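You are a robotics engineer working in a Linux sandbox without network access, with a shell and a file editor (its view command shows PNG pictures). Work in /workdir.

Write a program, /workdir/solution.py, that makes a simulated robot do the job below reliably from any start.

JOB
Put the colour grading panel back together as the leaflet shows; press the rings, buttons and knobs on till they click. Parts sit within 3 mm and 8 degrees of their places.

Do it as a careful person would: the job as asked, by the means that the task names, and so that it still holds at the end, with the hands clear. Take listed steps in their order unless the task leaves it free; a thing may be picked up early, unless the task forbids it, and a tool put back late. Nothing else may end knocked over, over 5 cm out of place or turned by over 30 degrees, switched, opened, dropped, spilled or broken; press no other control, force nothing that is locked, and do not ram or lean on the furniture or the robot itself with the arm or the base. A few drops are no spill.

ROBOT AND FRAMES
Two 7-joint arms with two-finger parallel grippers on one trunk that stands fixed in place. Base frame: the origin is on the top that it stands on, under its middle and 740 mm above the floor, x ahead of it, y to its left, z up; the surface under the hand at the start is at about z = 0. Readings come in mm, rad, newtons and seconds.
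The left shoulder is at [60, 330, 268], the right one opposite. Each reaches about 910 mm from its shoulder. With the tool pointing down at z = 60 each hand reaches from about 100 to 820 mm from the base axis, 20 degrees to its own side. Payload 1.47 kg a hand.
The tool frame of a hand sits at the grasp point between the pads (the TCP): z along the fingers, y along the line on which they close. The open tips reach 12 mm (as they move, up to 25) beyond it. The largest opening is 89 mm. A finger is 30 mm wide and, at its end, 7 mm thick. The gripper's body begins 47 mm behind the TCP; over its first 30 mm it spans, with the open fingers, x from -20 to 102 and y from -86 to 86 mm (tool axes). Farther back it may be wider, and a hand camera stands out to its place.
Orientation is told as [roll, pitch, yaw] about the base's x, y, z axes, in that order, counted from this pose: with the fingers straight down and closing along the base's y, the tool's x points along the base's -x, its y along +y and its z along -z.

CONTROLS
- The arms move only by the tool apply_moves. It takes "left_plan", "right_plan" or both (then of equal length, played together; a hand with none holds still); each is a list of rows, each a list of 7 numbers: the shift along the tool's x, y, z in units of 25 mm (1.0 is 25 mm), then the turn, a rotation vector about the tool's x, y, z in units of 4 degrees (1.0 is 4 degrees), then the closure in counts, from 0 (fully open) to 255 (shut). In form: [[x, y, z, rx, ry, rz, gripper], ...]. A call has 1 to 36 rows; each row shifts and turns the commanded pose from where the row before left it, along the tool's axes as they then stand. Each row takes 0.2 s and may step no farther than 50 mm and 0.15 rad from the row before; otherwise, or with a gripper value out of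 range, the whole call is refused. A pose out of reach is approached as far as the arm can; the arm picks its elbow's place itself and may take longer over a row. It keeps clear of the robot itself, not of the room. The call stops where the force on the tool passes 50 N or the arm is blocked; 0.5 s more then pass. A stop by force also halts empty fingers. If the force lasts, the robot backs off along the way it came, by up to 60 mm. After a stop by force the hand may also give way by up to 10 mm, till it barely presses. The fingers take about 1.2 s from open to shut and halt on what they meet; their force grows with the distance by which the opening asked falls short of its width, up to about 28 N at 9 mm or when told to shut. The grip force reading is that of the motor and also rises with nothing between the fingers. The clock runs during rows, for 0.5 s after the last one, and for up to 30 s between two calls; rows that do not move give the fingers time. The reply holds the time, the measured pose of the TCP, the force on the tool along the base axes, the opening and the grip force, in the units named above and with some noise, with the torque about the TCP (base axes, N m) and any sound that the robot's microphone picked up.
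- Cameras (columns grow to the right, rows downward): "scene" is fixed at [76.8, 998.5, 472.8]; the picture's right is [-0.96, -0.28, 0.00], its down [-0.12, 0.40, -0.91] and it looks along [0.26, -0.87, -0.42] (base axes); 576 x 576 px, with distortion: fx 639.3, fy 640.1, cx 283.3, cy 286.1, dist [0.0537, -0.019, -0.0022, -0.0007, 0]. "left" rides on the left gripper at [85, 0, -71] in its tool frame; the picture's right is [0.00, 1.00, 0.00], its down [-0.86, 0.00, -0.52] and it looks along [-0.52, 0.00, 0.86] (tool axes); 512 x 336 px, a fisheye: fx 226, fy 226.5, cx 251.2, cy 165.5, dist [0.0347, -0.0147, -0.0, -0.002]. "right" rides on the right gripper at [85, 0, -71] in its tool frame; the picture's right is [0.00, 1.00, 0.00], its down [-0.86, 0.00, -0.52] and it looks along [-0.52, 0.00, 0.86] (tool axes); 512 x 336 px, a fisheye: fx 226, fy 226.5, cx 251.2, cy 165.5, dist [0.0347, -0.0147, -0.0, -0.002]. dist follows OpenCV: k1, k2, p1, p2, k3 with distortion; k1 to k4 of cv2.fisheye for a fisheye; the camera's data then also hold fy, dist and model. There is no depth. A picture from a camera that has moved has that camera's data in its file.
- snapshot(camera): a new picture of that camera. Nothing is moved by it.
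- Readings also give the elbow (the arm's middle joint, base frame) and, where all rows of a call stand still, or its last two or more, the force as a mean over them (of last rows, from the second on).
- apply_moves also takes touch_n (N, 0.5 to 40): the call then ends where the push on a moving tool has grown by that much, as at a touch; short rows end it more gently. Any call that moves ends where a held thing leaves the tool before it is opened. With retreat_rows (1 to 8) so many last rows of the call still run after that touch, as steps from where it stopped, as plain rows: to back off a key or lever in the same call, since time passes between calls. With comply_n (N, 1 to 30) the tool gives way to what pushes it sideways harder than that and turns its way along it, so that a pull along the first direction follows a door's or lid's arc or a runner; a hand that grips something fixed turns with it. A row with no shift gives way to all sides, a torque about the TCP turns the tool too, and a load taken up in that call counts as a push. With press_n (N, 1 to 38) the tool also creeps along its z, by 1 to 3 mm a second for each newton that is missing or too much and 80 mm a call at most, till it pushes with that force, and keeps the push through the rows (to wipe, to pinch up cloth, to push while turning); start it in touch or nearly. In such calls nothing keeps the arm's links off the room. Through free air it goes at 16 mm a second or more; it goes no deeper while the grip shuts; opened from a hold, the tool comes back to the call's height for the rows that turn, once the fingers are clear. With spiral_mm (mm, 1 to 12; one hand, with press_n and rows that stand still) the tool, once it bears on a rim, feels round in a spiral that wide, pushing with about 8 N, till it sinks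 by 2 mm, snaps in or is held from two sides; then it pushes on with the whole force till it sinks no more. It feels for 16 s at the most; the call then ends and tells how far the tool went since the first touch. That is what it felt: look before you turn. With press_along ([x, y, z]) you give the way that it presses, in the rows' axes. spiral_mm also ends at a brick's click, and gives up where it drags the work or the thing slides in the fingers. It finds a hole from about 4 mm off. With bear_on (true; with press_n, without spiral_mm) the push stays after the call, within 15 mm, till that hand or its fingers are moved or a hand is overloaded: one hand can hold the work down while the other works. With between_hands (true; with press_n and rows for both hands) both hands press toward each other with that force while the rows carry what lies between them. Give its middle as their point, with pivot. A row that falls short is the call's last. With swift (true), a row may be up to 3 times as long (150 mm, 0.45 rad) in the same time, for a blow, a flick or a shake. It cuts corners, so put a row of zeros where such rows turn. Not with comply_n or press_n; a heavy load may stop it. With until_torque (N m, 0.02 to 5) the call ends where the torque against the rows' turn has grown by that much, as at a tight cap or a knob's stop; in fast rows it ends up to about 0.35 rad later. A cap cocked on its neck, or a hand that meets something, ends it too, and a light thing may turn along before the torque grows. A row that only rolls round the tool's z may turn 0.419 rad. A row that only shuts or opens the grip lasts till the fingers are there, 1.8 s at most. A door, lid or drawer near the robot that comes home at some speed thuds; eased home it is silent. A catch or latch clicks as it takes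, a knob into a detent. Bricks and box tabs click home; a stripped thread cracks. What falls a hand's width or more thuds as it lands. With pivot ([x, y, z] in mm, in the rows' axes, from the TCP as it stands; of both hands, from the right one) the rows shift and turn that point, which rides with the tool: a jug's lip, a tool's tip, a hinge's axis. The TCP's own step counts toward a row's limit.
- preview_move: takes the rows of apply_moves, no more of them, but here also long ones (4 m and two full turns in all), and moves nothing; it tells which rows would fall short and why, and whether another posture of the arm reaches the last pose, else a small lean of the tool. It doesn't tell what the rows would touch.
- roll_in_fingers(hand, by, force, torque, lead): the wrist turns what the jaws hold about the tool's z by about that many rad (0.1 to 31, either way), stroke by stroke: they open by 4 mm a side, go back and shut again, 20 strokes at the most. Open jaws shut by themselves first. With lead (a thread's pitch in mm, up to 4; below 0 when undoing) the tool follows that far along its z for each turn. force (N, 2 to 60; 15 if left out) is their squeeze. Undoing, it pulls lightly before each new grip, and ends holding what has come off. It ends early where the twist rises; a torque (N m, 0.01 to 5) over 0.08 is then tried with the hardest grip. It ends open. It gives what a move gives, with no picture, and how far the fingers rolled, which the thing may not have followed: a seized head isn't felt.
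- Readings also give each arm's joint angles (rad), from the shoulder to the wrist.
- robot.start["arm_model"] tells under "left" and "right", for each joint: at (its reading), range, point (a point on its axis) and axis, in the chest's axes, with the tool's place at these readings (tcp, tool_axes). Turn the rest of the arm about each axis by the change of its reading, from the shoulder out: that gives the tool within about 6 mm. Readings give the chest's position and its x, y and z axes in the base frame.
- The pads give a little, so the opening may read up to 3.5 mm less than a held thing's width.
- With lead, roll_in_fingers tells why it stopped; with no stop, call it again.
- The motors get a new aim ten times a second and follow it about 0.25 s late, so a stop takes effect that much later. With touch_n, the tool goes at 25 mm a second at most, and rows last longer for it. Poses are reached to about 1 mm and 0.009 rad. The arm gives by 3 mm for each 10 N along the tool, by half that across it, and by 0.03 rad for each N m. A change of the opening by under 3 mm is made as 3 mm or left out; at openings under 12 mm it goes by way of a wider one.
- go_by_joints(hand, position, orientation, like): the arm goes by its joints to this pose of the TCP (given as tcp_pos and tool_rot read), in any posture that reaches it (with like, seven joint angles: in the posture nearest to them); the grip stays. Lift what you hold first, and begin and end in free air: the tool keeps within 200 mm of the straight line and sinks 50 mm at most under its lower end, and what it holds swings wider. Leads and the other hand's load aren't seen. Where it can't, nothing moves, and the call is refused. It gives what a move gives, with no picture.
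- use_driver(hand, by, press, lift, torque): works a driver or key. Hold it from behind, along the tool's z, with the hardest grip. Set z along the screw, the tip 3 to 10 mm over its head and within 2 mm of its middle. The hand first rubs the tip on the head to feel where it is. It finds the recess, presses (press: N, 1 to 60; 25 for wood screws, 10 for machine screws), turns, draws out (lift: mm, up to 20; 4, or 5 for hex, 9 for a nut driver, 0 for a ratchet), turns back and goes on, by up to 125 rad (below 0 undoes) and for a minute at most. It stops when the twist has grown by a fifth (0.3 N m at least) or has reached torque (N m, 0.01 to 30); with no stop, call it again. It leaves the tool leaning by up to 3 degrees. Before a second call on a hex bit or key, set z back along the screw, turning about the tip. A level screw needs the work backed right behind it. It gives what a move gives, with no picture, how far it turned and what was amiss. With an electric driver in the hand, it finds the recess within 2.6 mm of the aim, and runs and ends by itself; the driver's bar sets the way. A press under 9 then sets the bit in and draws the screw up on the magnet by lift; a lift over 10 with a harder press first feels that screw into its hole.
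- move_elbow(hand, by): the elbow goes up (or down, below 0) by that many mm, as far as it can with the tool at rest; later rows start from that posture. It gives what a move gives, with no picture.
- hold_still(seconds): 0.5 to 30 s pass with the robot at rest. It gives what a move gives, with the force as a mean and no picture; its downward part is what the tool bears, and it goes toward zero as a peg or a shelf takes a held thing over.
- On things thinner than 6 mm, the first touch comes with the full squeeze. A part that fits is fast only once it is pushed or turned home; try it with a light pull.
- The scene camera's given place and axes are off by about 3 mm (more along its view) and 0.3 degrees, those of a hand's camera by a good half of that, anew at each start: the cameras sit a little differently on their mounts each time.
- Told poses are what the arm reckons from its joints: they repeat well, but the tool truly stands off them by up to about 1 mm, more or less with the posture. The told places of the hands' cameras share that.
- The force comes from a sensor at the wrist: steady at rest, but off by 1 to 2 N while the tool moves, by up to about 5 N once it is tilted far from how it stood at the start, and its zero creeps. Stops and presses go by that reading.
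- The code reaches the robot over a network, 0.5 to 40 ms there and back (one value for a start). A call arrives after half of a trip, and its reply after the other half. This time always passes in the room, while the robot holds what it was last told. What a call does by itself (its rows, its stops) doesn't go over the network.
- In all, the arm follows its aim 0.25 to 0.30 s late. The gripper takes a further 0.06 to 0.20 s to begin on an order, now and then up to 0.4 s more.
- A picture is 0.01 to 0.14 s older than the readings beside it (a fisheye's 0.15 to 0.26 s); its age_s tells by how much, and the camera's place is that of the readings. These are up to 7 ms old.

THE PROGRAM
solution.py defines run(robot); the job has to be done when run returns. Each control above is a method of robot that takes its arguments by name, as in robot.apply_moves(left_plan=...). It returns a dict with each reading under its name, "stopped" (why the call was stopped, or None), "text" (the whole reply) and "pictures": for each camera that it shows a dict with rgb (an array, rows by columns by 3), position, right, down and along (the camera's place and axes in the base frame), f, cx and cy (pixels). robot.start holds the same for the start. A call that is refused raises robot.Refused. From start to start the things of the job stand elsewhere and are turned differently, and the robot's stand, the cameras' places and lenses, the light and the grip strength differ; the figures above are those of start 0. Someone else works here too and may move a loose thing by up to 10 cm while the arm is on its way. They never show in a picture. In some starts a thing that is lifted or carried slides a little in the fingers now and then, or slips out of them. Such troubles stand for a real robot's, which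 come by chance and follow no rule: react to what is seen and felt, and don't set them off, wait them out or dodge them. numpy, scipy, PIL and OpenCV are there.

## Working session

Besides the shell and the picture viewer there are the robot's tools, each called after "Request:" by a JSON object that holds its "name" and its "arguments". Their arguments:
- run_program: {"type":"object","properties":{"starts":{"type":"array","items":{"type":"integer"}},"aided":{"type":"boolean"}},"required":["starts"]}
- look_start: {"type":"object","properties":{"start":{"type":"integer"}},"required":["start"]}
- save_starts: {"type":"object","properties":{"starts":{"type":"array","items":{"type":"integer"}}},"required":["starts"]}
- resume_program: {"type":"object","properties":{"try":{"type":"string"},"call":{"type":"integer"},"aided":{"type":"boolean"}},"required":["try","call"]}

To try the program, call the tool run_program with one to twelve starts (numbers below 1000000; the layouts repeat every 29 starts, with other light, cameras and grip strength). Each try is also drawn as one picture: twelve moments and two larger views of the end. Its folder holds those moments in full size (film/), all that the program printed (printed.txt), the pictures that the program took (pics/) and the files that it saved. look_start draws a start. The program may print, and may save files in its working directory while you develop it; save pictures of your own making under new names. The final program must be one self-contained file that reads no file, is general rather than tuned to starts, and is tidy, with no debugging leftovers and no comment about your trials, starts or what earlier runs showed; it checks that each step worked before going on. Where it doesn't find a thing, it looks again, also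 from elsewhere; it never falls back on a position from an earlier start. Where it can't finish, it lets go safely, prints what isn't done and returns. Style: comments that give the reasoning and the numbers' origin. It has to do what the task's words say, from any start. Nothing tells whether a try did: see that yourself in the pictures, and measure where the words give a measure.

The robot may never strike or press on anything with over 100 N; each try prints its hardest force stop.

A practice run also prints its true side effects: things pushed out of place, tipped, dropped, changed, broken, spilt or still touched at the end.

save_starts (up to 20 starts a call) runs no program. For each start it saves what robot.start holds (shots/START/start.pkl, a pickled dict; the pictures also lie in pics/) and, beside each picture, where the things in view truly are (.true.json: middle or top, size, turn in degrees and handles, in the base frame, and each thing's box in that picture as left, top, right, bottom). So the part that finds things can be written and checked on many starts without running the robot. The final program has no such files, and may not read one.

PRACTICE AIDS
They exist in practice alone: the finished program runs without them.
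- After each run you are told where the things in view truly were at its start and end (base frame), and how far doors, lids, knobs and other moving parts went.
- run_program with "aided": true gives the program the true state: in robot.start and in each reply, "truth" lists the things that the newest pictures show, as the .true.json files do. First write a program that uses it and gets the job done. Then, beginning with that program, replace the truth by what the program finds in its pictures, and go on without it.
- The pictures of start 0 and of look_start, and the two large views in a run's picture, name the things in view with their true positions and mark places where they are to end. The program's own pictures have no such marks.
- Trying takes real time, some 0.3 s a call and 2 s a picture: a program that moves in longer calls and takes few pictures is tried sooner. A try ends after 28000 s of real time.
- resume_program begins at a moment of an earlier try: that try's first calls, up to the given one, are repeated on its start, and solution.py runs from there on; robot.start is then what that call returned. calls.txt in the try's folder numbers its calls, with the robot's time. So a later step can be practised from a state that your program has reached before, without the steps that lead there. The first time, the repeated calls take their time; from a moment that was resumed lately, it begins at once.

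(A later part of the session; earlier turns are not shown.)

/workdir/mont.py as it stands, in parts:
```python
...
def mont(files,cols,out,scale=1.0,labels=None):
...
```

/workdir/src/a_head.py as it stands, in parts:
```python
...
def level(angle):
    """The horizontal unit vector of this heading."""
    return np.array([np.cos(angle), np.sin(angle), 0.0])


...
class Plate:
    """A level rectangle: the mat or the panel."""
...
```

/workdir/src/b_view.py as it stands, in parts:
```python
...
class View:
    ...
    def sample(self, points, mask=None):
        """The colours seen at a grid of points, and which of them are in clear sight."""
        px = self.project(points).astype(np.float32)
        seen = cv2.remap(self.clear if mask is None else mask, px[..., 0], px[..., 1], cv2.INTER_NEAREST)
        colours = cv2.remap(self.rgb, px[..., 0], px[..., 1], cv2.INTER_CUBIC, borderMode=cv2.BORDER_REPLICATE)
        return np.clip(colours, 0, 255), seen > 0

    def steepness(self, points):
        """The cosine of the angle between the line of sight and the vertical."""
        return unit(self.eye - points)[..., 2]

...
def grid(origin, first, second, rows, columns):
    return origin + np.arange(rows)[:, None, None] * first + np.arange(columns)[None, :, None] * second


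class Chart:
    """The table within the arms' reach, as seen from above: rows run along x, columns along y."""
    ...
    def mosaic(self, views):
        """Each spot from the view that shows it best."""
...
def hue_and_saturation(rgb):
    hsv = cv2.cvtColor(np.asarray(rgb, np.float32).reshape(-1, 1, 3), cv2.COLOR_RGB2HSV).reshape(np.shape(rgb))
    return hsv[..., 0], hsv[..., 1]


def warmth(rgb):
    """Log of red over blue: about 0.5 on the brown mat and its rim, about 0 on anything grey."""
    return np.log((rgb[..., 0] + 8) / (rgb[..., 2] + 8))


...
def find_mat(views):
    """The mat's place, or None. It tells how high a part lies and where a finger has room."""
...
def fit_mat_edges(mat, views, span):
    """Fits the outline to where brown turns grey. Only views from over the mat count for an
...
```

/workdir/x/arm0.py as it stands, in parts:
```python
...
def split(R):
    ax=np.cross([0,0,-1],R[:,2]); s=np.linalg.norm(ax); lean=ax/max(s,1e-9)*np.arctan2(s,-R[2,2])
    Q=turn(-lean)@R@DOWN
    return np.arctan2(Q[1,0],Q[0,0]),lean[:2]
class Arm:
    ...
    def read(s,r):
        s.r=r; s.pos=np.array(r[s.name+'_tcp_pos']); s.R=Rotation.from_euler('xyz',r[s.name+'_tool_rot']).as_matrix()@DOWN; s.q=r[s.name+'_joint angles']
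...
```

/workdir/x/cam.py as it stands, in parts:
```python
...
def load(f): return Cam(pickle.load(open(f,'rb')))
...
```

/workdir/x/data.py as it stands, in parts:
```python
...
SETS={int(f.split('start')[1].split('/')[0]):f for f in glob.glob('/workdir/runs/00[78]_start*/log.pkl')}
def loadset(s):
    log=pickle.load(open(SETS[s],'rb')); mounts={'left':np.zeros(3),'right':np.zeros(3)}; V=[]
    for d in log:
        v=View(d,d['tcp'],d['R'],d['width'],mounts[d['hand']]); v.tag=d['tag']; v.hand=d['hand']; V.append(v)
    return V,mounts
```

```bash
cd /workdir && cat src/a_head.py && cat src/b_view.py
```

```text
"""Puts the colour grading panel together: balls, rings, buttons, knobs, in the leaflet's order.

Lengths are in mm, angles in rad, forces in N; places are in the base frame unless said otherwise.
"""
import itertools
from dataclasses import dataclass, field

import cv2
import numpy as np
from numpy.lib.stride_tricks import sliding_window_view
from scipy.optimize import least_squares
from scipy.spatial.transform import Rotation

# ---------------------------------------------------------------- the things of the job
# Sizes were measured on the things themselves, by touch and by triangulation.
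MAT_TOP = 10.3
MAT_HALF = np.array([170.0, 420.0])
PANEL_TOP = MAT_TOP + 34.0
PANEL_HALF = np.array([175.0, 100.0])

# Half width, half height of each kind of part.
SIZE = {"ball": (22.0, 22.0), "ring": (29.0, 6.5), "button": (9.5, 6.0), "knob": (10.0, 8.5)}
RING_BORE = 19.3

# The leaflet's steps 2 to 5: kind, colour and place (u, v) in the panel's frame. u runs the way
# the labels read, v from the wells toward the knobs, both from the panel's middle.
STEPS = (
    [("ball", c, (114.0 * i, -46.0)) for i, c in enumerate(["teal", "white", "orange"], -1)],
    [("ring", "silver", (114.0 * i, -46.0)) for i in (-1, 0, 1)],
    [("button", c, (56.0 * i, 22.0)) for i, c in enumerate(["white", "yellow", "red", "green", "white"], -2)],
    [("knob", c, (56.0 * i - 140, 72.0))
     for i, c in enumerate(["silver", "silver", "red", "green", "blue", "silver"])],
)

# The printed labels are flat and sharp, so they are the panel's landmarks:
# middle of the ink (u, v), half length, half height.
LABELS = np.array([
    [-139.9, 53.2, 20.0, 2.6], [-84.3, 53.2, 20.0, 2.6], [-28.4, 53.2, 7.7, 2.6],
    [27.9, 53.2, 13.0, 2.6], [83.4, 53.0, 9.8, 2.6], [139.7, 53.4, 8.3, 2.6],
    [-111.7, 5.2, 10.5, 2.6], [-56.6, 5.2, 11.0, 2.6], [-0.9, 5.2, 10.0, 2.6],
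    [55.7, 5.2, 10.5, 2.6], [111.6, 5.3, 10.5, 2.6],
    [-113.9, -84.6, 27.0, 3.7], [-0.4, -84.6, 27.0, 3.7], [114.3, -84.6, 32.0, 3.7]])

UP = np.array([0.0, 0.0, 1.0])
DOWN = np.diag([-1.0, 1.0, -1.0])      # the tool's axes at roll = pitch = yaw = 0


# ---------------------------------------------------------------- geometry
def norm(v):
    return np.linalg.norm(v, axis=-1)


def unit(v):
    return v / np.maximum(norm(v), 1e-9)[..., None]


def wrap(angle):
    return (angle + np.pi) % (2 * np.pi) - np.pi


def heading(v):
    return np.arctan2(v[1], v[0])


def level(angle):
    """The horizontal unit vector of this heading."""
    return np.array([np.cos(angle), np.sin(angle), 0.0])


def turn(rotvec):
    return cv2.Rodrigues(np.asarray(rotvec, float))[0]


def rotvec(axes):
    return Rotation.from_matrix(axes).as_rotvec()


def swing(a, b):
    """The rotation vector of the shortest turn that takes the unit vector a to b."""
    axis = np.cross(a, b)
    return unit(axis) * np.arctan2(norm(axis), a @ b)


def at_height(xy, z):
    xy = np.asarray(xy, float)[..., :2]
    return np.concatenate([xy, np.broadcast_to(z, xy.shape[:-1])[..., None]], -1)


def corners(low, high):
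    return np.array(list(itertools.product(*zip(low, high))), float)


@dataclass
class Plate:
    """A level rectangle: the mat or the panel."""
    middle: np.ndarray
    yaw: float
    half: np.ndarray
    top: float

    def axes(self):
        return turn(UP * self.yaw)

    def place(self, uv, above=0.0):
        return at_height(self.middle + np.asarray(uv) @ self.axes()[:2, :2].T, self.top + above)

    def local(self, points):
        return (points[..., :2] - self.middle) @ self.axes()[:2, :2]

    def outside(self, points):
        """How far outside the outline these points lie (below 0: inside)."""
        beyond = np.abs(self.local(points)) - self.half
        return norm(np.maximum(beyond, 0)) + np.minimum(beyond.max(-1), 0)


@dataclass(eq=False)
class Part:
    """A loose part. The third column of its axes points out of its top."""
    kind: str
    colour: str
    middle: np.ndarray
    axes: np.ndarray
    score: float = 0.0        # how well its edges fit the pictures
    doubt: float = 0.0        # above 0 where a quite different pose fits nearly as well
    views: list = field(default_factory=list)

    def tilt(self):
        return np.arccos(np.clip(self.axes[2, 2], -1, 1))

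    def moved(self, middle, axes):
        return Part(self.kind, self.colour, middle, axes)


def reach_along(kind, axes, direction):
    """How far a part with these axes reaches from its middle in this direction."""
    wide, high = SIZE[kind]
    d = np.abs(direction @ axes)
    if kind == "ball":
        return wide
    return high * d[2] + wide * (d[0] + d[1] if kind == "button" else np.hypot(d[0], d[1]))


def hull_points(part):
    wide, high = SIZE[part.kind]
    if part.kind == "button":
        points = corners([-wide, -wide, -high], [wide, wide, high])
    else:
        rim = np.array([level(a) for a in np.arange(16) * np.pi / 8]) * wide
        rows = [(np.cos(a), np.sin(a)) for a in np.linspace(-1.3, 1.3, 5)] if part.kind == "ball" else [(1, -1), (1, 1)]
        points = np.vstack([rim * r + UP * high * z for r, z in rows])
    return part.middle + points @ part.axes.T


# ---------------------------------------------------------------- the gripper's shape
def tip_reach(opening):
    """How far the finger tips reach beyond the TCP: they swing on 55 mm links (12 to 25 mm)."""
    return np.sqrt(55.0 ** 2 - (opening / 2 - 9) ** 2) - 29.8


def finger_boxes(opening):
    """Boxes (low, high) in tool axes round the pad, its backing and the links of both fingers."""
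    tip, y = tip_reach(opening), opening / 2
    one = [([-15, y, tip - 42], [15, y + 7, tip]),
           ([-9, y + 7, tip - 42], [9, y + 13, tip - 6]),
           ([-13, y - 2, tip - 56], [13, y + 22, tip - 38]),
           ([-13, min(y, 20), -95], [13, y + 42, tip - 52])]
    return one + [([a[0], -b[1], a[2]], [b[0], -a[1], b[2]]) for a, b in one]


# ---------------------------------------------------------------- pictures
class View:
    """One picture of a hand's fisheye camera, with the tool's pose at that moment."""

    def __init__(self, picture, tcp, tool, opening, mount):
        self.rgb = np.asarray(picture["rgb"]).astype(np.float32)
        self.tcp, self.tool, self.opening = tcp, tool, opening
        self.mount = mount     # the hand's correction to the told camera place (tool axes), shared
        self.told = np.array(picture["position"], float)
        u, _, vt = np.linalg.svd(np.array([picture["right"], picture["down"], picture["along"]], float))
        self.axes = u @ vt
        self.focal = np.array([picture["f"], picture.get("fy", picture["f"])], float)
        self.centre = np.array([picture["cx"], picture["cy"]], float)
        self.dist = np.asarray(picture.get("dist", np.zeros(4)), float)[:4]
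        self.clear = self._clear_pixels()

    @property
    def eye(self):
        return self.told + self.tool @ self.mount

    def project(self, points, eye=None):
        q = (points - (self.eye if eye is None else eye)) @ self.axes.T
        radius = np.hypot(q[..., 0], q[..., 1]) + 1e-9
        angle = np.minimum(np.arctan2(radius, q[..., 2]), 1.5)
        bent = angle * np.polyval(np.r_[self.dist[::-1], 1], angle ** 2)
        return q[..., :2] * (bent / radius)[..., None] * self.focal + self.centre

    def paint_out(self, mask, points):
        """Blanks the outline of these points in a mask of the picture's size."""
        cv2.fillConvexPoly(mask, cv2.convexHull(np.rint(self.project(points)).astype(np.int32)), 0)

    def _clear_pixels(self):
        """1 where the picture shows the room, not the lens's rim or the gripper."""
        rows, columns = np.indices(self.rgb.shape[:2])
        mask = (np.hypot(columns - self.centre[0], rows - self.centre[1]) < 1.08 * self.focal[0]).astype(np.uint8)
        for low, high in finger_boxes(self.opening) + [([-20, -55, -65], [21, 55, -46])]:
            self.paint_out(mask, self.tcp + corners(low, high) @ self.tool.T)
        mask[[0, -1]] = 0
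        return mask

    def sample(self, points, mask=None):
        """The colours seen at a grid of points, and which of them are in clear sight."""
        px = self.project(points).astype(np.float32)
        seen = cv2.remap(self.clear if mask is None else mask, px[..., 0], px[..., 1], cv2.INTER_NEAREST)
        colours = cv2.remap(self.rgb, px[..., 0], px[..., 1], cv2.INTER_CUBIC, borderMode=cv2.BORDER_REPLICATE)
        return np.clip(colours, 0, 255), seen > 0

    def steepness(self, points):
        """The cosine of the angle between the line of sight and the vertical."""
        return unit(self.eye - points)[..., 2]

    def sharpness(self, points):
        """Pixels per mm on a level surface at these points."""
        return self.focal[0] * self.steepness(points) / norm(self.eye - points)


def grid(origin, first, second, rows, columns):
    return origin + np.arange(rows)[:, None, None] * first + np.arange(columns)[None, :, None] * second


class Chart:
    """The table within the arms' reach, as seen from above: rows run along x, columns along y."""
    LOW = np.array([-60.0, -780.0])
    HIGH = np.array([720.0, 780.0])

    def __init__(self, step, z):
        self.step = step
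        rows, columns = ((self.HIGH - self.LOW) / step).astype(int)
        self.points = grid(at_height(self.LOW, z), level(0) * step, level(np.pi / 2) * step, rows, columns)

    def mosaic(self, views):
        """Each spot from the view that shows it best."""
        image = np.zeros(self.points.shape, np.float32)
        best = np.zeros(self.points.shape[:2])
        for view in views:
            colours, seen = view.sample(self.points)
            quality = view.sharpness(self.points) * seen
            better = quality > np.maximum(best, 0.15)
            image[better], best[better] = colours[better], quality[better]
        return image, best > 0


def hue_and_saturation(rgb):
    hsv = cv2.cvtColor(np.asarray(rgb, np.float32).reshape(-1, 1, 3), cv2.COLOR_RGB2HSV).reshape(np.shape(rgb))
    return hsv[..., 0], hsv[..., 1]


def warmth(rgb):
    """Log of red over blue: about 0.5 on the brown mat and its rim, about 0 on anything grey."""
    return np.log((rgb[..., 0] + 8) / (rgb[..., 2] + 8))


# ---------------------------------------------------------------- the mat
def find_mat(views):
    """The mat's place, or None. It tells how high a part lies and where a finger has room."""
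    chart = Chart(3.0, MAT_TOP)
    image, seen = chart.mosaic(views)
    hue, saturation = hue_and_saturation(cv2.blur(image, (3, 3)))
    brown = seen & (hue > 5) & (hue < 48) & (saturation > 0.24) & (saturation < 0.68) & (image[..., 0] > 60)
    brown = cv2.morphologyEx(brown.astype(np.uint8), cv2.MORPH_OPEN, np.ones((5, 5), np.uint8))
    count, labels, stats, _ = cv2.connectedComponentsWithStats(brown)
    big = [i for i in range(1, count) if stats[i, cv2.CC_STAT_AREA] * chart.step ** 2 > 15000]
    if not big:
        return None
    middle, size, degrees = cv2.minAreaRect(chart.points[np.isin(labels, big)][:, :2].astype(np.float32))
    yaw = np.radians(degrees) + (np.pi / 2 if size[0] > size[1] else 0)
    mat = Plate(np.array(middle), wrap(2 * yaw) / 2, MAT_HALF.copy(), MAT_TOP)
    for span in (30, 10):
        mat = fit_mat_edges(mat, views, span)
    return mat


def fit_mat_edges(mat, views, span):
    """Fits the outline to where brown turns grey. Only views from over the mat count for an
    edge: from outside, its side would be taken for its top."""
    offsets = np.arange(-span, span + 0.1, 0.5)
    found = []
    for axis, sign in itertools.product((0, 1), (-1, 1)):
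        outward, along = np.eye(2)[axis] * sign, np.eye(2)[1 - axis]
        stations = np.arange(20 - mat.half[1 - axis], mat.half[1 - axis] - 19, 15)
        points = mat.place(stations[:, None, None] * along + (mat.half[axis] + offsets)[:, None] * outward)
        for view in views:
            if mat.local(view.eye) @ outward > mat.half[axis] + 5:
                continue
            colours, seen = view.sample(points)
            profile = cv2.GaussianBlur(warmth(colours), (9, 1), 2)
            fall = profile[:, :-4] - profile[:, 4:]
            for i, j in enumerate(fall.argmax(1)):
                if seen[i].all() and fall[i, j] > 0.08 and view.sharpness(points[i, j]) > 0.4:
                    found.append((*points[i, j + 2, :2], *outward))
    if len(found) < 10:
        return mat
    found = np.array(found)

    def gaps(x):
        local = Plate(x[:2], x[2], mat.half, mat.top).local(found[:, :2])
        return np.r_[(local * found[:, 2:]).sum(1) - np.abs(found[:, 2:]) @ mat.half, (x[:2] - mat.middle) / 50]

    x = least_squares(gaps, np.r_[mat.middle, mat.yaw], loss="soft_l1", f_scale=0.7, x_scale=[1, 1, 0.003]).x
    return Plate(x[:2], x[2], mat.half, mat.top)


# ---------------------------------------------------------------- the panel
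def rough_panels(views):
    """Likely places of the panel, the best first: a dark rectangle with a pattern of white ink."""
    chart = Chart(3.0, PANEL_TOP)
    image, seen = chart.mosaic(views)
    grey = image.mean(-1)
    dark = seen & (warmth(image) < 0.15) & (hue_and_saturation(image)[1] < 0.4) & (grey < 150)
    body = cv2.morphologyEx(dark.astype(np.uint8), cv2.MORPH_CLOSE, np.ones((5, 5), np.uint8))
    smooth = cv2.medianBlur(grey.astype(np.uint8), 9).astype(np.float32)
    ink = np.clip((grey - smooth) / (smooth + 10) * 2, 0, 1) * body
    ink = cv2.GaussianBlur(ink.astype(np.float32), (0, 0), 1.0)
    body = body.astype(np.float32)
    reach = 72
    cells = (np.moveaxis(np.indices((2 * reach + 1,) * 2), 0, -1) - reach) * chart.step
    found = []
    for yaw in np.radians(np.arange(0, 360, 3)):
        model = Plate(np.zeros(2), yaw, PANEL_HALF, PANEL_TOP)
        outside, uv = model.outside(cells), model.local(cells)
        inside, border = outside < -4, (outside > 6) & (outside < 20)
        printed = np.zeros(inside.shape, bool)
        for u, v, long, high in LABELS:
            printed |= (np.abs(uv[..., 0] - u) < long) & (np.abs(uv[..., 1] - v) < high + 1)
        shape = inside / inside.sum() - 0.5 * border / border.sum()
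        pattern = printed / printed.sum() - inside / inside.sum()
        score = (cv2.filter2D(body, -1, shape.astype(np.float32), borderType=cv2.BORDER_CONSTANT)
                 + 3 * cv2.filter2D(ink, -1, pattern.astype(np.float32), borderType=cv2.BORDER_CONSTANT))
        best = np.unravel_index(score.argmax(), score.shape)
        found.append((score[best], Plate(chart.points[best][:2], yaw, PANEL_HALF, PANEL_TOP)))
    return [panel for _, panel in sorted(found, key=lambda f: -f[0])[:6]]


def read_labels(view, panel, slack, cover=()):
    """The labels seen within slack of where they should be: rows of (index, column, row).
    cover holds the parts that may stand in the way."""
    mask = view.clear.copy()
    for part in cover:
        view.paint_out(mask, hull_points(part))
    step, axes, found = 0.4, panel.axes(), []
    for index, (u, v, long, high) in enumerate(LABELS):
        middle = panel.place((u, v))
        if view.steepness(middle) < 0.62 or view.sharpness(middle) < 0.55:
            continue
        box = np.rint(np.array([high + 2.2, long + 2.5]) / step).astype(int)
        half = box + int(slack / step)
        points = grid(middle - step * (half[0] * axes[:, 1] + half[1] * axes[:, 0]),
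                      step * axes[:, 1], step * axes[:, 0], *(2 * half + 1))
        colours, seen = view.sample(points, mask)
        if seen.mean() < 0.7:
            continue
        grey = colours.mean(-1)
        ground = np.percentile(grey[seen], 30)
        ink = np.clip(grey / (ground + 1) - 1, 0, 3) * seen
        band = cv2.blur(ink, (int(2 * long / step) | 1, int(2 * high / step) | 1), borderType=cv2.BORDER_CONSTANT)
        inner = band[box[0]:-box[0], box[1]:-box[1]]
        row, column = np.unravel_index(inner.argmax(), inner.shape)
        window = np.s_[row:row + 2 * box[0] + 1, column:column + 2 * box[1] + 1]
        if inner.max() < 0.25 or not seen[window].all():
            continue
        weight = np.clip(ink[window] / np.percentile(ink[window], 98) - 0.2, 0, 1)
        weight /= weight.sum()
        spot = np.tensordot(weight, points[window], 2)
        spread = np.sqrt(np.tensordot(weight, ((points[window] - spot) @ axes[:, :2]) ** 2, 2))
        # Ink spread evenly over a length 2a has a standard deviation of 0.58 a.
        if abs(spread[0] / (0.58 * long) - 1) < 0.14 and spread[1] < 0.58 * high + 0.8:
            found.append((index, *view.project(spot)))
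    return np.array(found).reshape(-1, 3)


def fit_panel(panel, sightings, mount=None):
    """Fits the panel's place to labels read in several views: (view, rows of read_labels).
    With mount, the correction of those views' camera place is fitted too, in place.
    Returns the panel and how many labels agree with it."""
    start = np.r_[panel.middle, panel.yaw, np.zeros(3)]

    def misses(x):
        model = Plate(x[:2], x[2], PANEL_HALF, PANEL_TOP)
        out = []
        for view, rows in sightings:
            places = model.place(LABELS[rows[:, 0].astype(int), :2])
            miss = view.project(places, view.eye + view.tool @ x[3:]) - rows[:, 1:]
            out.append((miss * view.steepness(places)[:, None] ** 2).ravel())
        # Loose ties keep what the labels leave open; a tool stands off its reading by about 1 mm.
        ties = [0.01, 0.01, 3] + ([0.1] * 3 if mount is not None else [5, 5, 0.4])
        return np.concatenate(out + [(x - start) * ties])

    fit = least_squares(misses, start, loss="soft_l1", f_scale=0.4, x_scale=[1, 1, 0.005, 1, 1, 1])
    if mount is not None:
        mount += fit.x[3:]
    agreed = int((norm(fit.fun[:-6].reshape(-1, 2)) < 1.5).sum())
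    return Plate(fit.x[:2], fit.x[2], PANEL_HALF, PANEL_TOP), agreed


def settle_panel(panel, views, slacks, cover=(), mount=None):
    agreed = 0
    for slack in slacks:
        sightings = [(view, read_labels(view, panel, slack, cover)) for view in views]
        if sum(len(rows) for _, rows in sightings) < 2:
            return panel, 0
        panel, agreed = fit_panel(panel, sightings, mount)
    return panel, agreed


def find_panel(views, cover=()):
    """The panel's place, or None."""
    fits = [settle_panel(panel, views, (6, 3), cover) for panel in rough_panels(views)]
    panel, agreed = max(fits, key=lambda fit: fit[1])
    return panel if agreed >= 6 else None
```

```bash
cd /workdir && cat x/data.py x/t1.py x/arm0.py mont.py tr.py; cat x/col.py
```

```text
import sys,glob,pickle,os,time
sys.path.insert(0,'/workdir'); 
from mont import mont
from tr import truth
for f in sorted(glob.glob('/workdir/src/[a-f]_*.py')): exec(compile(open(f).read(),f,'exec'))
SETS={int(f.split('start')[1].split('/')[0]):f for f in glob.glob('/workdir/runs/00[78]_start*/log.pkl')}
def loadset(s):
    log=pickle.load(open(SETS[s],'rb')); mounts={'left':np.zeros(3),'right':np.zeros(3)}; V=[]
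    for d in log:
        v=View(d,d['tcp'],d['R'],d['width'],mounts[d['hand']]); v.tag=d['tag']; v.hand=d['hand']; V.append(v)
    return V,mounts
exec(open('/workdir/x/data.py').read())
out={}; allr=[]
for s in sorted(SETS):
    V,m=loadset(s); sv=[v for v in V if v.tag=='survey']; t0=time.time()
    pan=find_panel(sv); t1=time.time()
    T=[t for t in truth(s) if 'grading' in t['name']][0]
    if pan is None: print(s,'NO PANEL'); continue
    txt=''
    for h in m:
        pv=[v for v in V if v.hand==h and v.tag in('panel',)]
        p,n=settle_panel(pan,pv,(4,2),mount=m[h]); txt+=f' | {n} {(p.middle-T["centre"][:2]).round(1)} {np.degrees(wrap(p.yaw-np.radians(T["yaw"]))):.1f} m{m[h].round(1)}'
        for v in pv:
            for r in read_labels(v,p,2):
                pl=p.place(LABELS[int(r[0]),:2]); J=np.array([v.project(pl+p.axes()[:,k])-v.project(pl) for k in (0,1)]).T
                allr.append((r[0],*np.linalg.solve(J,r[1:]-v.project(pl))))
    t2=time.time(); mat=find_mat(sv)
    print(s,(pan.middle-T['centre'][:2]).round(1),txt,'mat',mat.middle.round(1),round(np.degrees(mat.yaw),2),'%.1f %.1f'%(t1-t0,time.time()-t2))
    out[s]=(mat,p,m)
pickle.dump(out,open('x/stage1.pkl','wb'))
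allr=np.array(allr)
for i in range(14): a=allr[allr[:,0]==i,1:]; print(i,len(a),np.median(a,0).round(2),a.std(0).round(2))
import numpy as np, cv2, time, pickle
from scipy.spatial.transform import Rotation
DOWN=np.diag([-1.,1,-1])
def turn(v): return Rotation.from_rotvec(v).as_matrix()
def axes(yaw,lean=(0,0)): return turn([lean[0],lean[1],0])@turn([0,0,yaw])@DOWN
def wrap(a): return (a+np.pi)%(2*np.pi)-np.pi
def split(R):
    ax=np.cross([0,0,-1],R[:,2]); s=np.linalg.norm(ax); lean=ax/max(s,1e-9)*np.arctan2(s,-R[2,2])
    Q=turn(-lean)@R@DOWN
    return np.arctan2(Q[1,0],Q[0,0]),lean[:2]
class Arm:
    def __init__(s,robot,name,log):
        s.robot=robot; s.name=name; s.side=1 if name=='left' else -1; s.base=np.array([60.,330*s.side]); s.g=0; s.log=log
        s.read(robot.start); s.aim=(s.pos,s.R)
    def read(s,r):
        s.r=r; s.pos=np.array(r[s.name+'_tcp_pos']); s.R=Rotation.from_euler('xyz',r[s.name+'_tool_rot']).as_matrix()@DOWN; s.q=r[s.name+'_joint angles']
    def out(s,p): d=p[:2]-s.base; return np.arctan2(d[1],d[0])+np.pi
    def path(s,p1,R1):
        p0,Ra=s.aim; y0,l0=split(Ra); y1,l1=split(R1); p1=np.array(p1,float)
        g=s.out(p0)+s.side*s.q[6]; y0=g+wrap(y0-g); y1=s.out(p1)+wrap(y1-s.out(p1))
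        n=int(max(1,np.ceil(np.linalg.norm(p1-p0)/40),np.ceil((abs(y1-y0)+np.linalg.norm(l1-l0))/0.14)))
        r0,r1=np.linalg.norm(p0[:2]-s.base),np.linalg.norm(p1[:2]-s.base)
        out=[]
        for t in np.arange(1,n+1)/n:
            p=p0+(p1-p0)*t; d=p[:2]-s.base; r=np.linalg.norm(d); p[:2]=s.base+d/r*max(r,min(230,r0+(r1-r0)*t))
            out.append((p,axes(y0+(y1-y0)*t,l0+(l1-l0)*t)))
        return out
    def rows(s,poses):
        p,R=s.aim; out=[]
        for p1,R1 in poses:
            rv=Rotation.from_matrix(R.T@R1).as_rotvec(); n=int(max(1,np.ceil(np.linalg.norm(p1-p)/49),np.ceil(np.linalg.norm(rv)/0.149)))
            for i in range(n): out.append([float(v) for v in np.r_[(R@turn(rv*i/n)).T@(p1-p)/25/n,np.degrees(rv)/4/n]]+[s.g])
            p,R=p1,R1
        return out
    def go(s,p,R):
        poses=s.path(p,R); rows=s.rows(poses)+[[0]*6+[s.g]]
        for i in range(0,len(rows),36):
            r=s.robot.apply_moves(**{s.name+'_plan':rows[i:i+36]}); s.read(r)
            if r['stopped']: break
        e=np.linalg.norm(s.pos-poses[-1][0])
        if e>3 or r['stopped']: print('MISS',s.name,np.round(p),s.pos,r['stopped'],[l for l in r['text'].split('\n') if 'short' in l]); s.aim=(s.pos,s.R)
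        else: s.aim=poses[-1]
    def snap(s,tag):
        r=s.robot.snapshot(camera=s.name); d=dict(r['pictures'][s.name]); d['rgb']=np.array(d['rgb']); d['hand']=s.name; d['tcp']=s.pos; d['R']=s.R; d['tag']=tag; d['truth']=r.get('truth'); d['q']=s.q; d['width']=s.r[s.name+'_grip_width']
        s.log.append(d)
import sys,cv2,numpy as np
def mont(files,cols,out,scale=1.0,labels=None):
    ims=[cv2.imread(f) if isinstance(f,str) else f for f in files]
    ims=[cv2.resize(i,None,fx=scale,fy=scale,interpolation=cv2.INTER_CUBIC if scale>1 else cv2.INTER_AREA) for i in ims]
    h=max(i.shape[0] for i in ims); w=max(i.shape[1] for i in ims)
    rows=(len(ims)+cols-1)//cols
    M=np.zeros((rows*h,cols*w,3),np.uint8)
    for k,i in enumerate(ims):
        i=i.copy()
        if i.ndim==2: i=cv2.cvtColor(i,cv2.COLOR_GRAY2BGR)
        if labels: cv2.putText(i,str(labels[k]),(3,14),0,0.5,(0,255,255),1)
        M[k//cols*h:k//cols*h+i.shape[0],k%cols*w:k%cols*w+i.shape[1]]=i
    cv2.imwrite(out,M)
if __name__=='__main__':
    mont(sys.argv[4:],int(sys.argv[1]),sys.argv[3],float(sys.argv[2]),[f[-28:] for f in sys.argv[4:]])
import json,glob
def truth(s):
    out=[]
    for f in sorted(glob.glob(f'/workdir/shots/{s}/pics/000_*.true.json')):
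        for t in json.load(open(f))['things']:
            if not any(o['name']==t['name'] and o['centre']==t['centre'] for o in out): out.append(t)
    return out
if __name__=='__main__':
  for s in range(29):
    T=truth(s)
    print(s,len(T),' | '.join(f"{''.join(w[:2] for w in t['name'].replace('panel ','').split())} {int(t['centre'][0])},{int(t['centre'][1])},{int(t['centre'][2])}"+(f" T{t['tilt']}" if t['tilt'] else '')+(f" y{t['yaw']}" if 'grad' in t['name'] else '') for t in sorted(T,key=lambda t:t['name'].split()[::-1])))
import numpy as np, cv2, time, pickle
from scipy.spatial.transform import Rotation
DOWN=np.diag([-1.,1,-1])
def turn(v): return Rotation.from_rotvec(v).as_matrix()
def axes(yaw,lean=(0,0)): return turn([lean[0],lean[1],0])@turn([0,0,yaw])@DOWN
def wrap(a): return (a+np.pi)%(2*np.pi)-np.pi
def split(R):
    ax=np.cross([0,0,-1],R[:,2]); s=np.linalg.norm(ax); lean=ax/max(s,1e-9)*np.arctan2(s,-R[2,2])
    Q=turn(-lean)@R@DOWN
    return np.arctan2(Q[1,0],Q[0,0]),lean[:2]
class Arm:
    def __init__(s,robot,name,log):
        s.robot=robot; s.name=name; s.side=1 if name=='left' else -1; s.base=np.array([60.,330*s.side]); s.g=0; s.log=log
        s.read(robot.start); s.aim=(s.pos,s.R)
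    def read(s,r):
        s.r=r; s.pos=np.array(r[s.name+'_tcp_pos']); s.R=Rotation.from_euler('xyz',r[s.name+'_tool_rot']).as_matrix()@DOWN; s.q=r[s.name+'_joint angles']
    def out(s,p): d=p[:2]-s.base; return np.arctan2(d[1],d[0])+np.pi
    def path(s,p1,R1):
        p0,Ra=s.aim; y0,l0=split(Ra); y1,l1=split(R1); p1=np.array(p1,float)
        g=s.out(p0)+s.side*s.q[6]; y0=g+wrap(y0-g); y1=s.out(p1)+wrap(y1-s.out(p1))
        n=int(max(1,np.ceil(np.linalg.norm(p1-p0)/40),np.ceil((abs(y1-y0)+np.linalg.norm(l1-l0))/0.14)))
        r0,r1=np.linalg.norm(p0[:2]-s.base),np.linalg.norm(p1[:2]-s.base)
        out=[]
        for t in np.arange(1,n+1)/n:
            p=p0+(p1-p0)*t; d=p[:2]-s.base; r=np.linalg.norm(d); p[:2]=s.base+d/r*max(r,min(230,r0+(r1-r0)*t))
            out.append((p,axes(y0+(y1-y0)*t,l0+(l1-l0)*t)))
        return out
    def rows(s,poses):
        p,R=s.aim; out=[]
        for p1,R1 in poses:
            rv=Rotation.from_matrix(R.T@R1).as_rotvec(); n=int(max(1,np.ceil(np.linalg.norm(p1-p)/49),np.ceil(np.linalg.norm(rv)/0.149)))
            for i in range(n): out.append([float(v) for v in np.r_[(R@turn(rv*i/n)).T@(p1-p)/25/n,np.degrees(rv)/4/n]]+[s.g])
            p,R=p1,R1
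        return out
    def go(s,p,R):
        poses=s.path(p,R); rows=s.rows(poses)+[[0]*6+[s.g]]
        for i in range(0,len(rows),36):
            r=s.robot.apply_moves(**{s.name+'_plan':rows[i:i+36]}); s.read(r)
            if r['stopped']: break
        e=np.linalg.norm(s.pos-poses[-1][0])
        if e>3 or r['stopped']: print('MISS',s.name,np.round(p),s.pos,r['stopped'],[l for l in r['text'].split('\n') if 'short' in l]); s.aim=(s.pos,s.R)
        else: s.aim=poses[-1]
    def snap(s,tag):
        r=s.robot.snapshot(camera=s.name); d=dict(r['pictures'][s.name]); d['rgb']=np.array(d['rgb']); d['hand']=s.name; d['tcp']=s.pos; d['R']=s.R; d['tag']=tag; d['truth']=r.get('truth'); d['q']=s.q; d['width']=s.r[s.name+'_grip_width']
        s.log.append(d)
def run(robot):
    t0=time.time(); log=[]; L=Arm(robot,'left',log); Rr=Arm(robot,'right',log)
    T=robot.start['truth']; pan=[t for t in T if 'grading' in t['name']][0]; pc=np.array(pan['centre'])
    for a in (L,Rr): a.go([260,520*a.side,260],axes(a.out(np.array([260,520*a.side]))+0.0))
    for a,ys in ((L,[(235,480),(455,480),(455,240),(235,240)]),(Rr,[(235,-480),(455,-480),(455,-240),(455,0),(235,0),(235,-240)])):
        for x,y in ys: a.go([x,y,200],axes(np.pi)); a.snap('survey')
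        for rel in (-1.2,1.2):
            yaw=a.out(pc)+rel; R=axes(yaw); a.go(np.r_[pc[:2]-R[:2,0]*40,130],R); a.snap('panel')
        a.g=0
        names=('track',) if a is L else ('knob','button')
        todo=[t for t in T if any(n in t['name'] for n in names)]
        if a is L: todo=[t for t in todo if t['name'][0]=='w' or t['centre'][0]<230 or t is todo[-1]]
        else: todo=[t for t in todo if t['tilt'] or t['name'][0] in 'ws' or t['centre'][2]<12]
        for t in todo:
            c=np.array(t['centre']); r=np.linalg.norm(c[:2]-a.base); yaw=a.out(c)
            if c[0]>450: yaw=-np.pi*0.45*-a.side
            R=axes(yaw)
            if r<200: offs=(200-r-70,200-r) if r>130 else (0,60)
            else: offs=(-65,10)
            views=[(R,o) for o in offs]
            if r>=200 and (t['tilt'] or (t['centre'][2]<12)): views.append((axes(a.out(c)+(1.4 if c[0]<=450 else 1.9*-a.side)),10))
            if r>=200 and not t['tilt'] and t['centre'][2]>12 and 190+15<c[0]<515 and a is Rr and np.random.rand()<0.6: continue
            for R,o in views:
                p=c[:2]+R[:2,0]*o; d=p-a.base; p=a.base+d/np.linalg.norm(d)*max(np.linalg.norm(d),175)
                a.go(np.r_[p,85],R); a.snap(t)
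        a.go(np.r_[a.pos[:2],200],a.R)
        if a is L: a.go([260,520*a.side,260],axes(a.out(np.array([260,520*a.side]))+0.0))
    pickle.dump(log,open('log.pkl','wb')); print('done',len(log),time.time()-t0)
```

```bash
cd /workdir && cat > x/t2.py <<'E'
exec(open('/workdir/x/data.py').read())
ims=[]
for s in (2,4,6):
    V,m=loadset(s); sv=[v for v in V if v.tag=='survey']
    chart=Chart(3.0,MAT_TOP); image,seen=chart.mosaic(sv)
    hue, saturation = hue_and_saturation(cv2.blur(image, (3, 3)))
    brown = seen & (hue > 5) & (hue < 48) & (saturation > 0.24) & (saturation < 0.68) & (image[..., 0] > 60)
    ims+= [image[::-1,::-1,::-1].astype(np.uint8), (brown[::-1,::-1]*255).astype(np.uint8)]
mont(ims,2,'v/a.png',1.3)
E
python3 x/t2.py
```

```text
(no output)
```

View /workdir/v/a.png

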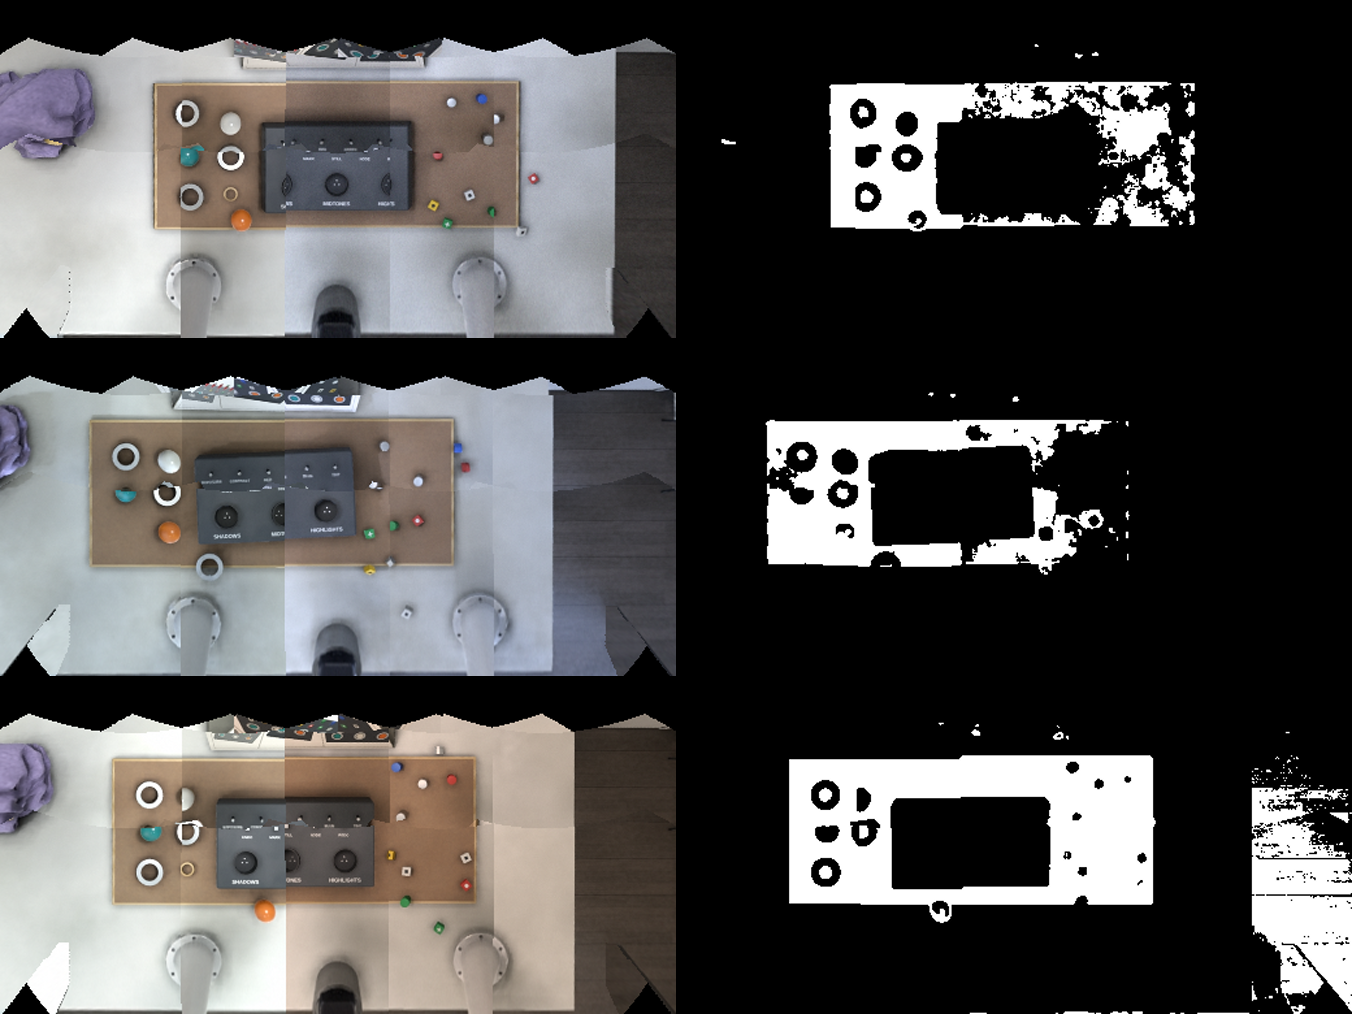

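```bash
cd /workdir && python3 - <<'E'
import re
p='src/b_view.py'; s=open(p).read()
s=s.replace('''class View:
    """One picture of a hand's fisheye camera, with the tool's pose at that moment."""

    def __init__(self, picture, tcp, tool, opening, mount):
        self.rgb = np.asarray(picture["rgb"]).astype(np.float32)
        self.tcp, self.tool, self.opening = tcp, tool, opening
        self.mount = mount     # the hand's correction to the told camera place (tool axes), shared
''','''class Camera:
    """What is learnt about a hand's camera during the run; all its pictures share it."""

    def __init__(self):
        self.mount = np.zeros(3)               # correction to its told place, in tool axes
        self.gains = np.ones(3, np.float32)    # takes out its colour cast

    def balance(self, views):
        """The table is grey, and it is the largest bright thing in sight."""
        points = Chart(10.0, 0.0).points
        colours = []
        for view in views:
            seen_colours, seen = view.sample(points)
            colours.append(seen_colours[seen & (view.steepness(points) > 0.55)])
        colours = np.vstack(colours)
        least = colours.min(1)
        table = np.median(colours[(least > np.percentile(least, 70)) & (least <= np.percentile(least, 95))], 0)
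        self.gains *= table.mean() / table


class View:
    """One picture of a hand's fisheye camera, with the tool's pose at that moment."""

    def __init__(self, picture, tcp, tool, opening, camera):
        self.rgb = np.asarray(picture["rgb"]).astype(np.float32)
        self.tcp, self.tool, self.opening, self.camera = tcp, tool, opening, camera
''')
s=s.replace("return self.told + self.tool @ self.mount","return self.told + self.tool @ self.camera.mount")
s=s.replace("return np.clip(colours, 0, 255), seen > 0","return np.clip(colours, 0, 255) * self.camera.gains, seen > 0")
a=s.index('def find_mat(views)'); b=s.index('def fit_mat_edges')
s=s[:a]+'''def find_mat(views):
    """The mat's place, or None. It tells how high a part lies and where a finger has room."""
    chart = Chart(8.0, MAT_TOP)
    image, seen = chart.mosaic(views)
    lit = seen & (image.mean(-1) > 0.4 * np.percentile(image.mean(-1)[seen], 80))
    brown = (np.clip(warmth(image) / 0.1 - 2, -1, 1) * lit).astype(np.float32)
    cells = (np.moveaxis(np.indices((125, 125)), 0, -1) - 62) * chart.step
    found = []
    for yaw in np.radians(np.arange(-90, 90, 3)):
        outside = Plate(np.zeros(2), yaw, MAT_HALF, MAT_TOP).outside(cells)
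        outline = -np.sign(outside) * (np.abs(outside) < 40)
        score = cv2.filter2D(brown, -1, (outline / np.abs(outline).sum()).astype(np.float32),
                             borderType=cv2.BORDER_CONSTANT)
        best = np.unravel_index(score.argmax(), score.shape)
        found.append((score[best], Plate(chart.points[best][:2], yaw, MAT_HALF, MAT_TOP)))
    score, mat = max(found, key=lambda f: f[0])
    if score < 0.4:
        return None
    for span in (25, 8):
        mat = fit_mat_edges(mat, views, span)
    return mat


'''+s[b:]
open(p,'w').write(s)
p='x/data.py'; s=open(p).read()
s=s.replace("mounts={'left':np.zeros(3),'right':np.zeros(3)}","mounts={'left':Camera(),'right':Camera()}").replace("    return V,mounts","    for h in mounts: mounts[h].balance([v for v in V if v.hand==h and v.tag=='survey'])\n    return V,mounts")
open(p,'w').write(s)
p='x/t1.py'; s=open(p).read()
s=s.replace("mount=m[h])","mount=m[h].mount)").replace("m{m[h].round(1)}","m{m[h].mount.round(1)} g{m[h].gains.round(2)}").replace("out[s]=(mat,p,m)","out[s]=((mat.middle,mat.yaw),(p.middle,p.yaw),{h:m[h].mount for h in m})")
open(p,'w').write(s)
open('x/data.py','a').write('''
def fullset(s):
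    V,m=loadset(s); a,b,c=pickle.load(open('/workdir/x/stage1.pkl','rb'))[s]
    for h in m: m[h].mount[:]=c[h]
    return V,Plate(*a,MAT_HALF,MAT_TOP),Plate(*b,PANEL_HALF,PANEL_TOP)
''')
E
python3 x/t1.py | head -16
```

```text
0 [-0.4  0.5]  | 20 [0. 0.] -0.0 m[ 0.6 -0.   0.9] g[0.99 1.   1.02] | 22 [-1.1  0.3] -0.0 m[-4.1  0.4  4.8] g[0.98 0.99 1.03] mat [360.9 199.4] -0.04 3.1 0.3
2 [2.1 1.5]  | 22 [-0.7 -0.1] -0.1 m[ 2.4  1.  -3.6] g[1.   0.99 1.  ] | 22 [-0.1 -0.1] -0.4 m[-1.5  0.6  0.2] g[1.04 1.01 0.96] mat [360.8   0. ] 0.25 2.9 0.3
3 [4.9 1.4]  | 21 [-0.1  1.1] -0.2 m[ 1.2 -0.  -2.3] g[1.   0.98 1.02] | 19 [1.1 0.1] -0.4 m[-4.8  0.7  2.5] g[1.08 0.96 0.97] mat [361.6 100.5] 0.07 2.9 0.3
4 [0.2 1.5]  | 21 [-0.8  0.1] -0.6 m[-0.5  1.3  1.6] g[1.05 0.99 0.97] | 24 [0.  0.4] -0.7 m[-1.4  0.3  0.5] g[1.05 1.01 0.94] mat [360.4 150.5] 0.14 2.8 0.3
5 [-0.1  1.2]  | 23 [-0.   0.1] 0.3 m[-3.3 -1.6 -0.1] g[1.06 0.98 0.97] | 18 [-0.1  1. ] 0.5 m[0.4 0.2 2.6] g[1.02 0.98 1.  ] mat [361.1   0.8] 0.07 3.2 0.3
6 [-0.3  0.2]  | 21 [-0.2 -0.1] -0.2 m[ 2.   0.1 -1.2] g[1.   0.99 1.01] | 23 [-0.1  0.8] -0.2 m[-2.3 -0.3  2.3] g[0.92 1.   1.09] mat [361.3 100. ] 0.05 3.0 0.3
7 [ 0.1 -1.8]  | 22 [-0.3 -0.5] -0.2 m[-3.8 -1.1  3.1] g[1.   0.98 1.02] | 22 [-0.1  0.1] -0.3 m[ 0.3 -1.6 -1.3] g[0.97 1.   1.03] mat [360.4  49.7] 0.06 2.9 0.2
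8 [-1.4  1.9]  | 21 [0.8 0.3] -0.1 m[ 0.7  1.8 -3.9] g[1.02 0.99 0.99] | 23 [ 0.4 -0.2] -0.1 m[1.6 0.2 2.1] g[1.01 1.   1.  ] mat [361.7 100.2] -0.07 2.7 0.3
9 [-0.4  0.5]  | 20 [-0.5 -1.1] -0.9 m[0.4 1.4 1.9] g[0.97 0.99 1.04] | 23 [-0.3 -0.2] -0.7 m[-1.4 -0.2  1. ] g[1.   0.97 1.03] mat [308.  148.7] -0.88 2.8 0.3
11 [-0.6  2. ]  | 23 [-1.3 -0.1] -0.5 m[ 0.3  1.  -2. ] g[1.04 0.99 0.97] | 20 [0.3 0.8] -0.7 m[ 0.4  0.7 -1.3] g[1.   0.99 1.  ] mat [360.6 100.7] 0.2 2.7 0.3
15 [-0.4  0.3]  | 18 [-0.8  0.4] -0.2 m[-0.2 -0.6  0.3] g[1.   0.98 1.02] | 23 [0.2 1.6] 0.5 m[ 0.1 -0.   1.4] g[0.97 0.99 1.04] mat [361.7 201.4] 0.18 2.7 0.3
17 [-2.1  1.1]  | 21 [-0.2 -0.5] 0.0 m[ 2.6  1.6 -4.3] g[0.95 1.01 1.05] | 24 [-0.6 -0.3] -0.1 m[ 0.4 -0.4 -1.1] g[1.01 0.99 1.01] mat [360.7 100. ] -0.08 2.7 0.3
18 [-0.7 -0.3]  | 22 [-0.5  0.3] 0.2 m[-0.7 -0.2  0.8] g[1.   0.99 1.01] | 24 [-0.3 -0.2] 0.1 m[ 1.1 -1.7  0.3] g[1.   0.99 1.01] mat [361.1 100. ] 0.01 2.6 0.2
19 [ 1.  -0.3]  | 20 [0.8 0.8] 0.3 m[-0.5  0.8 -1.7] g[1.02 0.98 1.  ] | 21 [0.1 0.2] -0.5 m[-1.1 -0.4 -0.9] g[1. 1. 1.] mat [362.5 -99.7] 0.22 2.6 0.3
23 [0.4 1.9]  | 22 [0.3 0.2] 0.1 m[ 1.8 -1.4 -1.7] g[0.99 0.98 1.03] | 22 [0.  0.2] -0.2 m[-0.6  1.6  0.4] g[0.99 0.97 1.04] mat [ 3.615e+02 -1.000e-01] -0.04 2.9 0.3
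26 [1.1 1.8]  | 22 [0.3 0. ] -0.1 m[-0.4 -1.6 -1.6] g[0.98 0.98 1.04] | 22 [0.3 0.8] -0.1 m[-1.7  1.1 -0.2] g[1.05 0.98 0.97] mat [3.614e+02 1.000e-01] -0.04 2.7 0.3
```

```bash
cd /workdir && cat > x/t3.py <<'E'
exec(open('/workdir/x/data.py').read())
ims=[];lab=[]
for s in sorted(SETS):
    V,mat,pan=fullset(s)
    for v in V:
        if isinstance(v.tag,dict) and ('knob' in v.tag['name'] or 'button' in v.tag['name']):
            t=v.tag; c=np.array(t['centre'],float)
            P=grid(c+[24,24,0],-level(0)*0.5,-level(np.pi/2)*0.5,96,96)
            col,seen=v.sample(P); ims.append(np.clip(col[...,::-1]*(0.6+0.4*seen[...,None]),0,255).astype(np.uint8)); lab.append(f"{s}{t['name'][0]}{t['name'].split()[-1][0]}{t['tilt']}")
print(len(ims))
mont(ims[:165],15,'v/a.png',1,lab[:165])
E
python3 x/t3.py
```

```text
156
```

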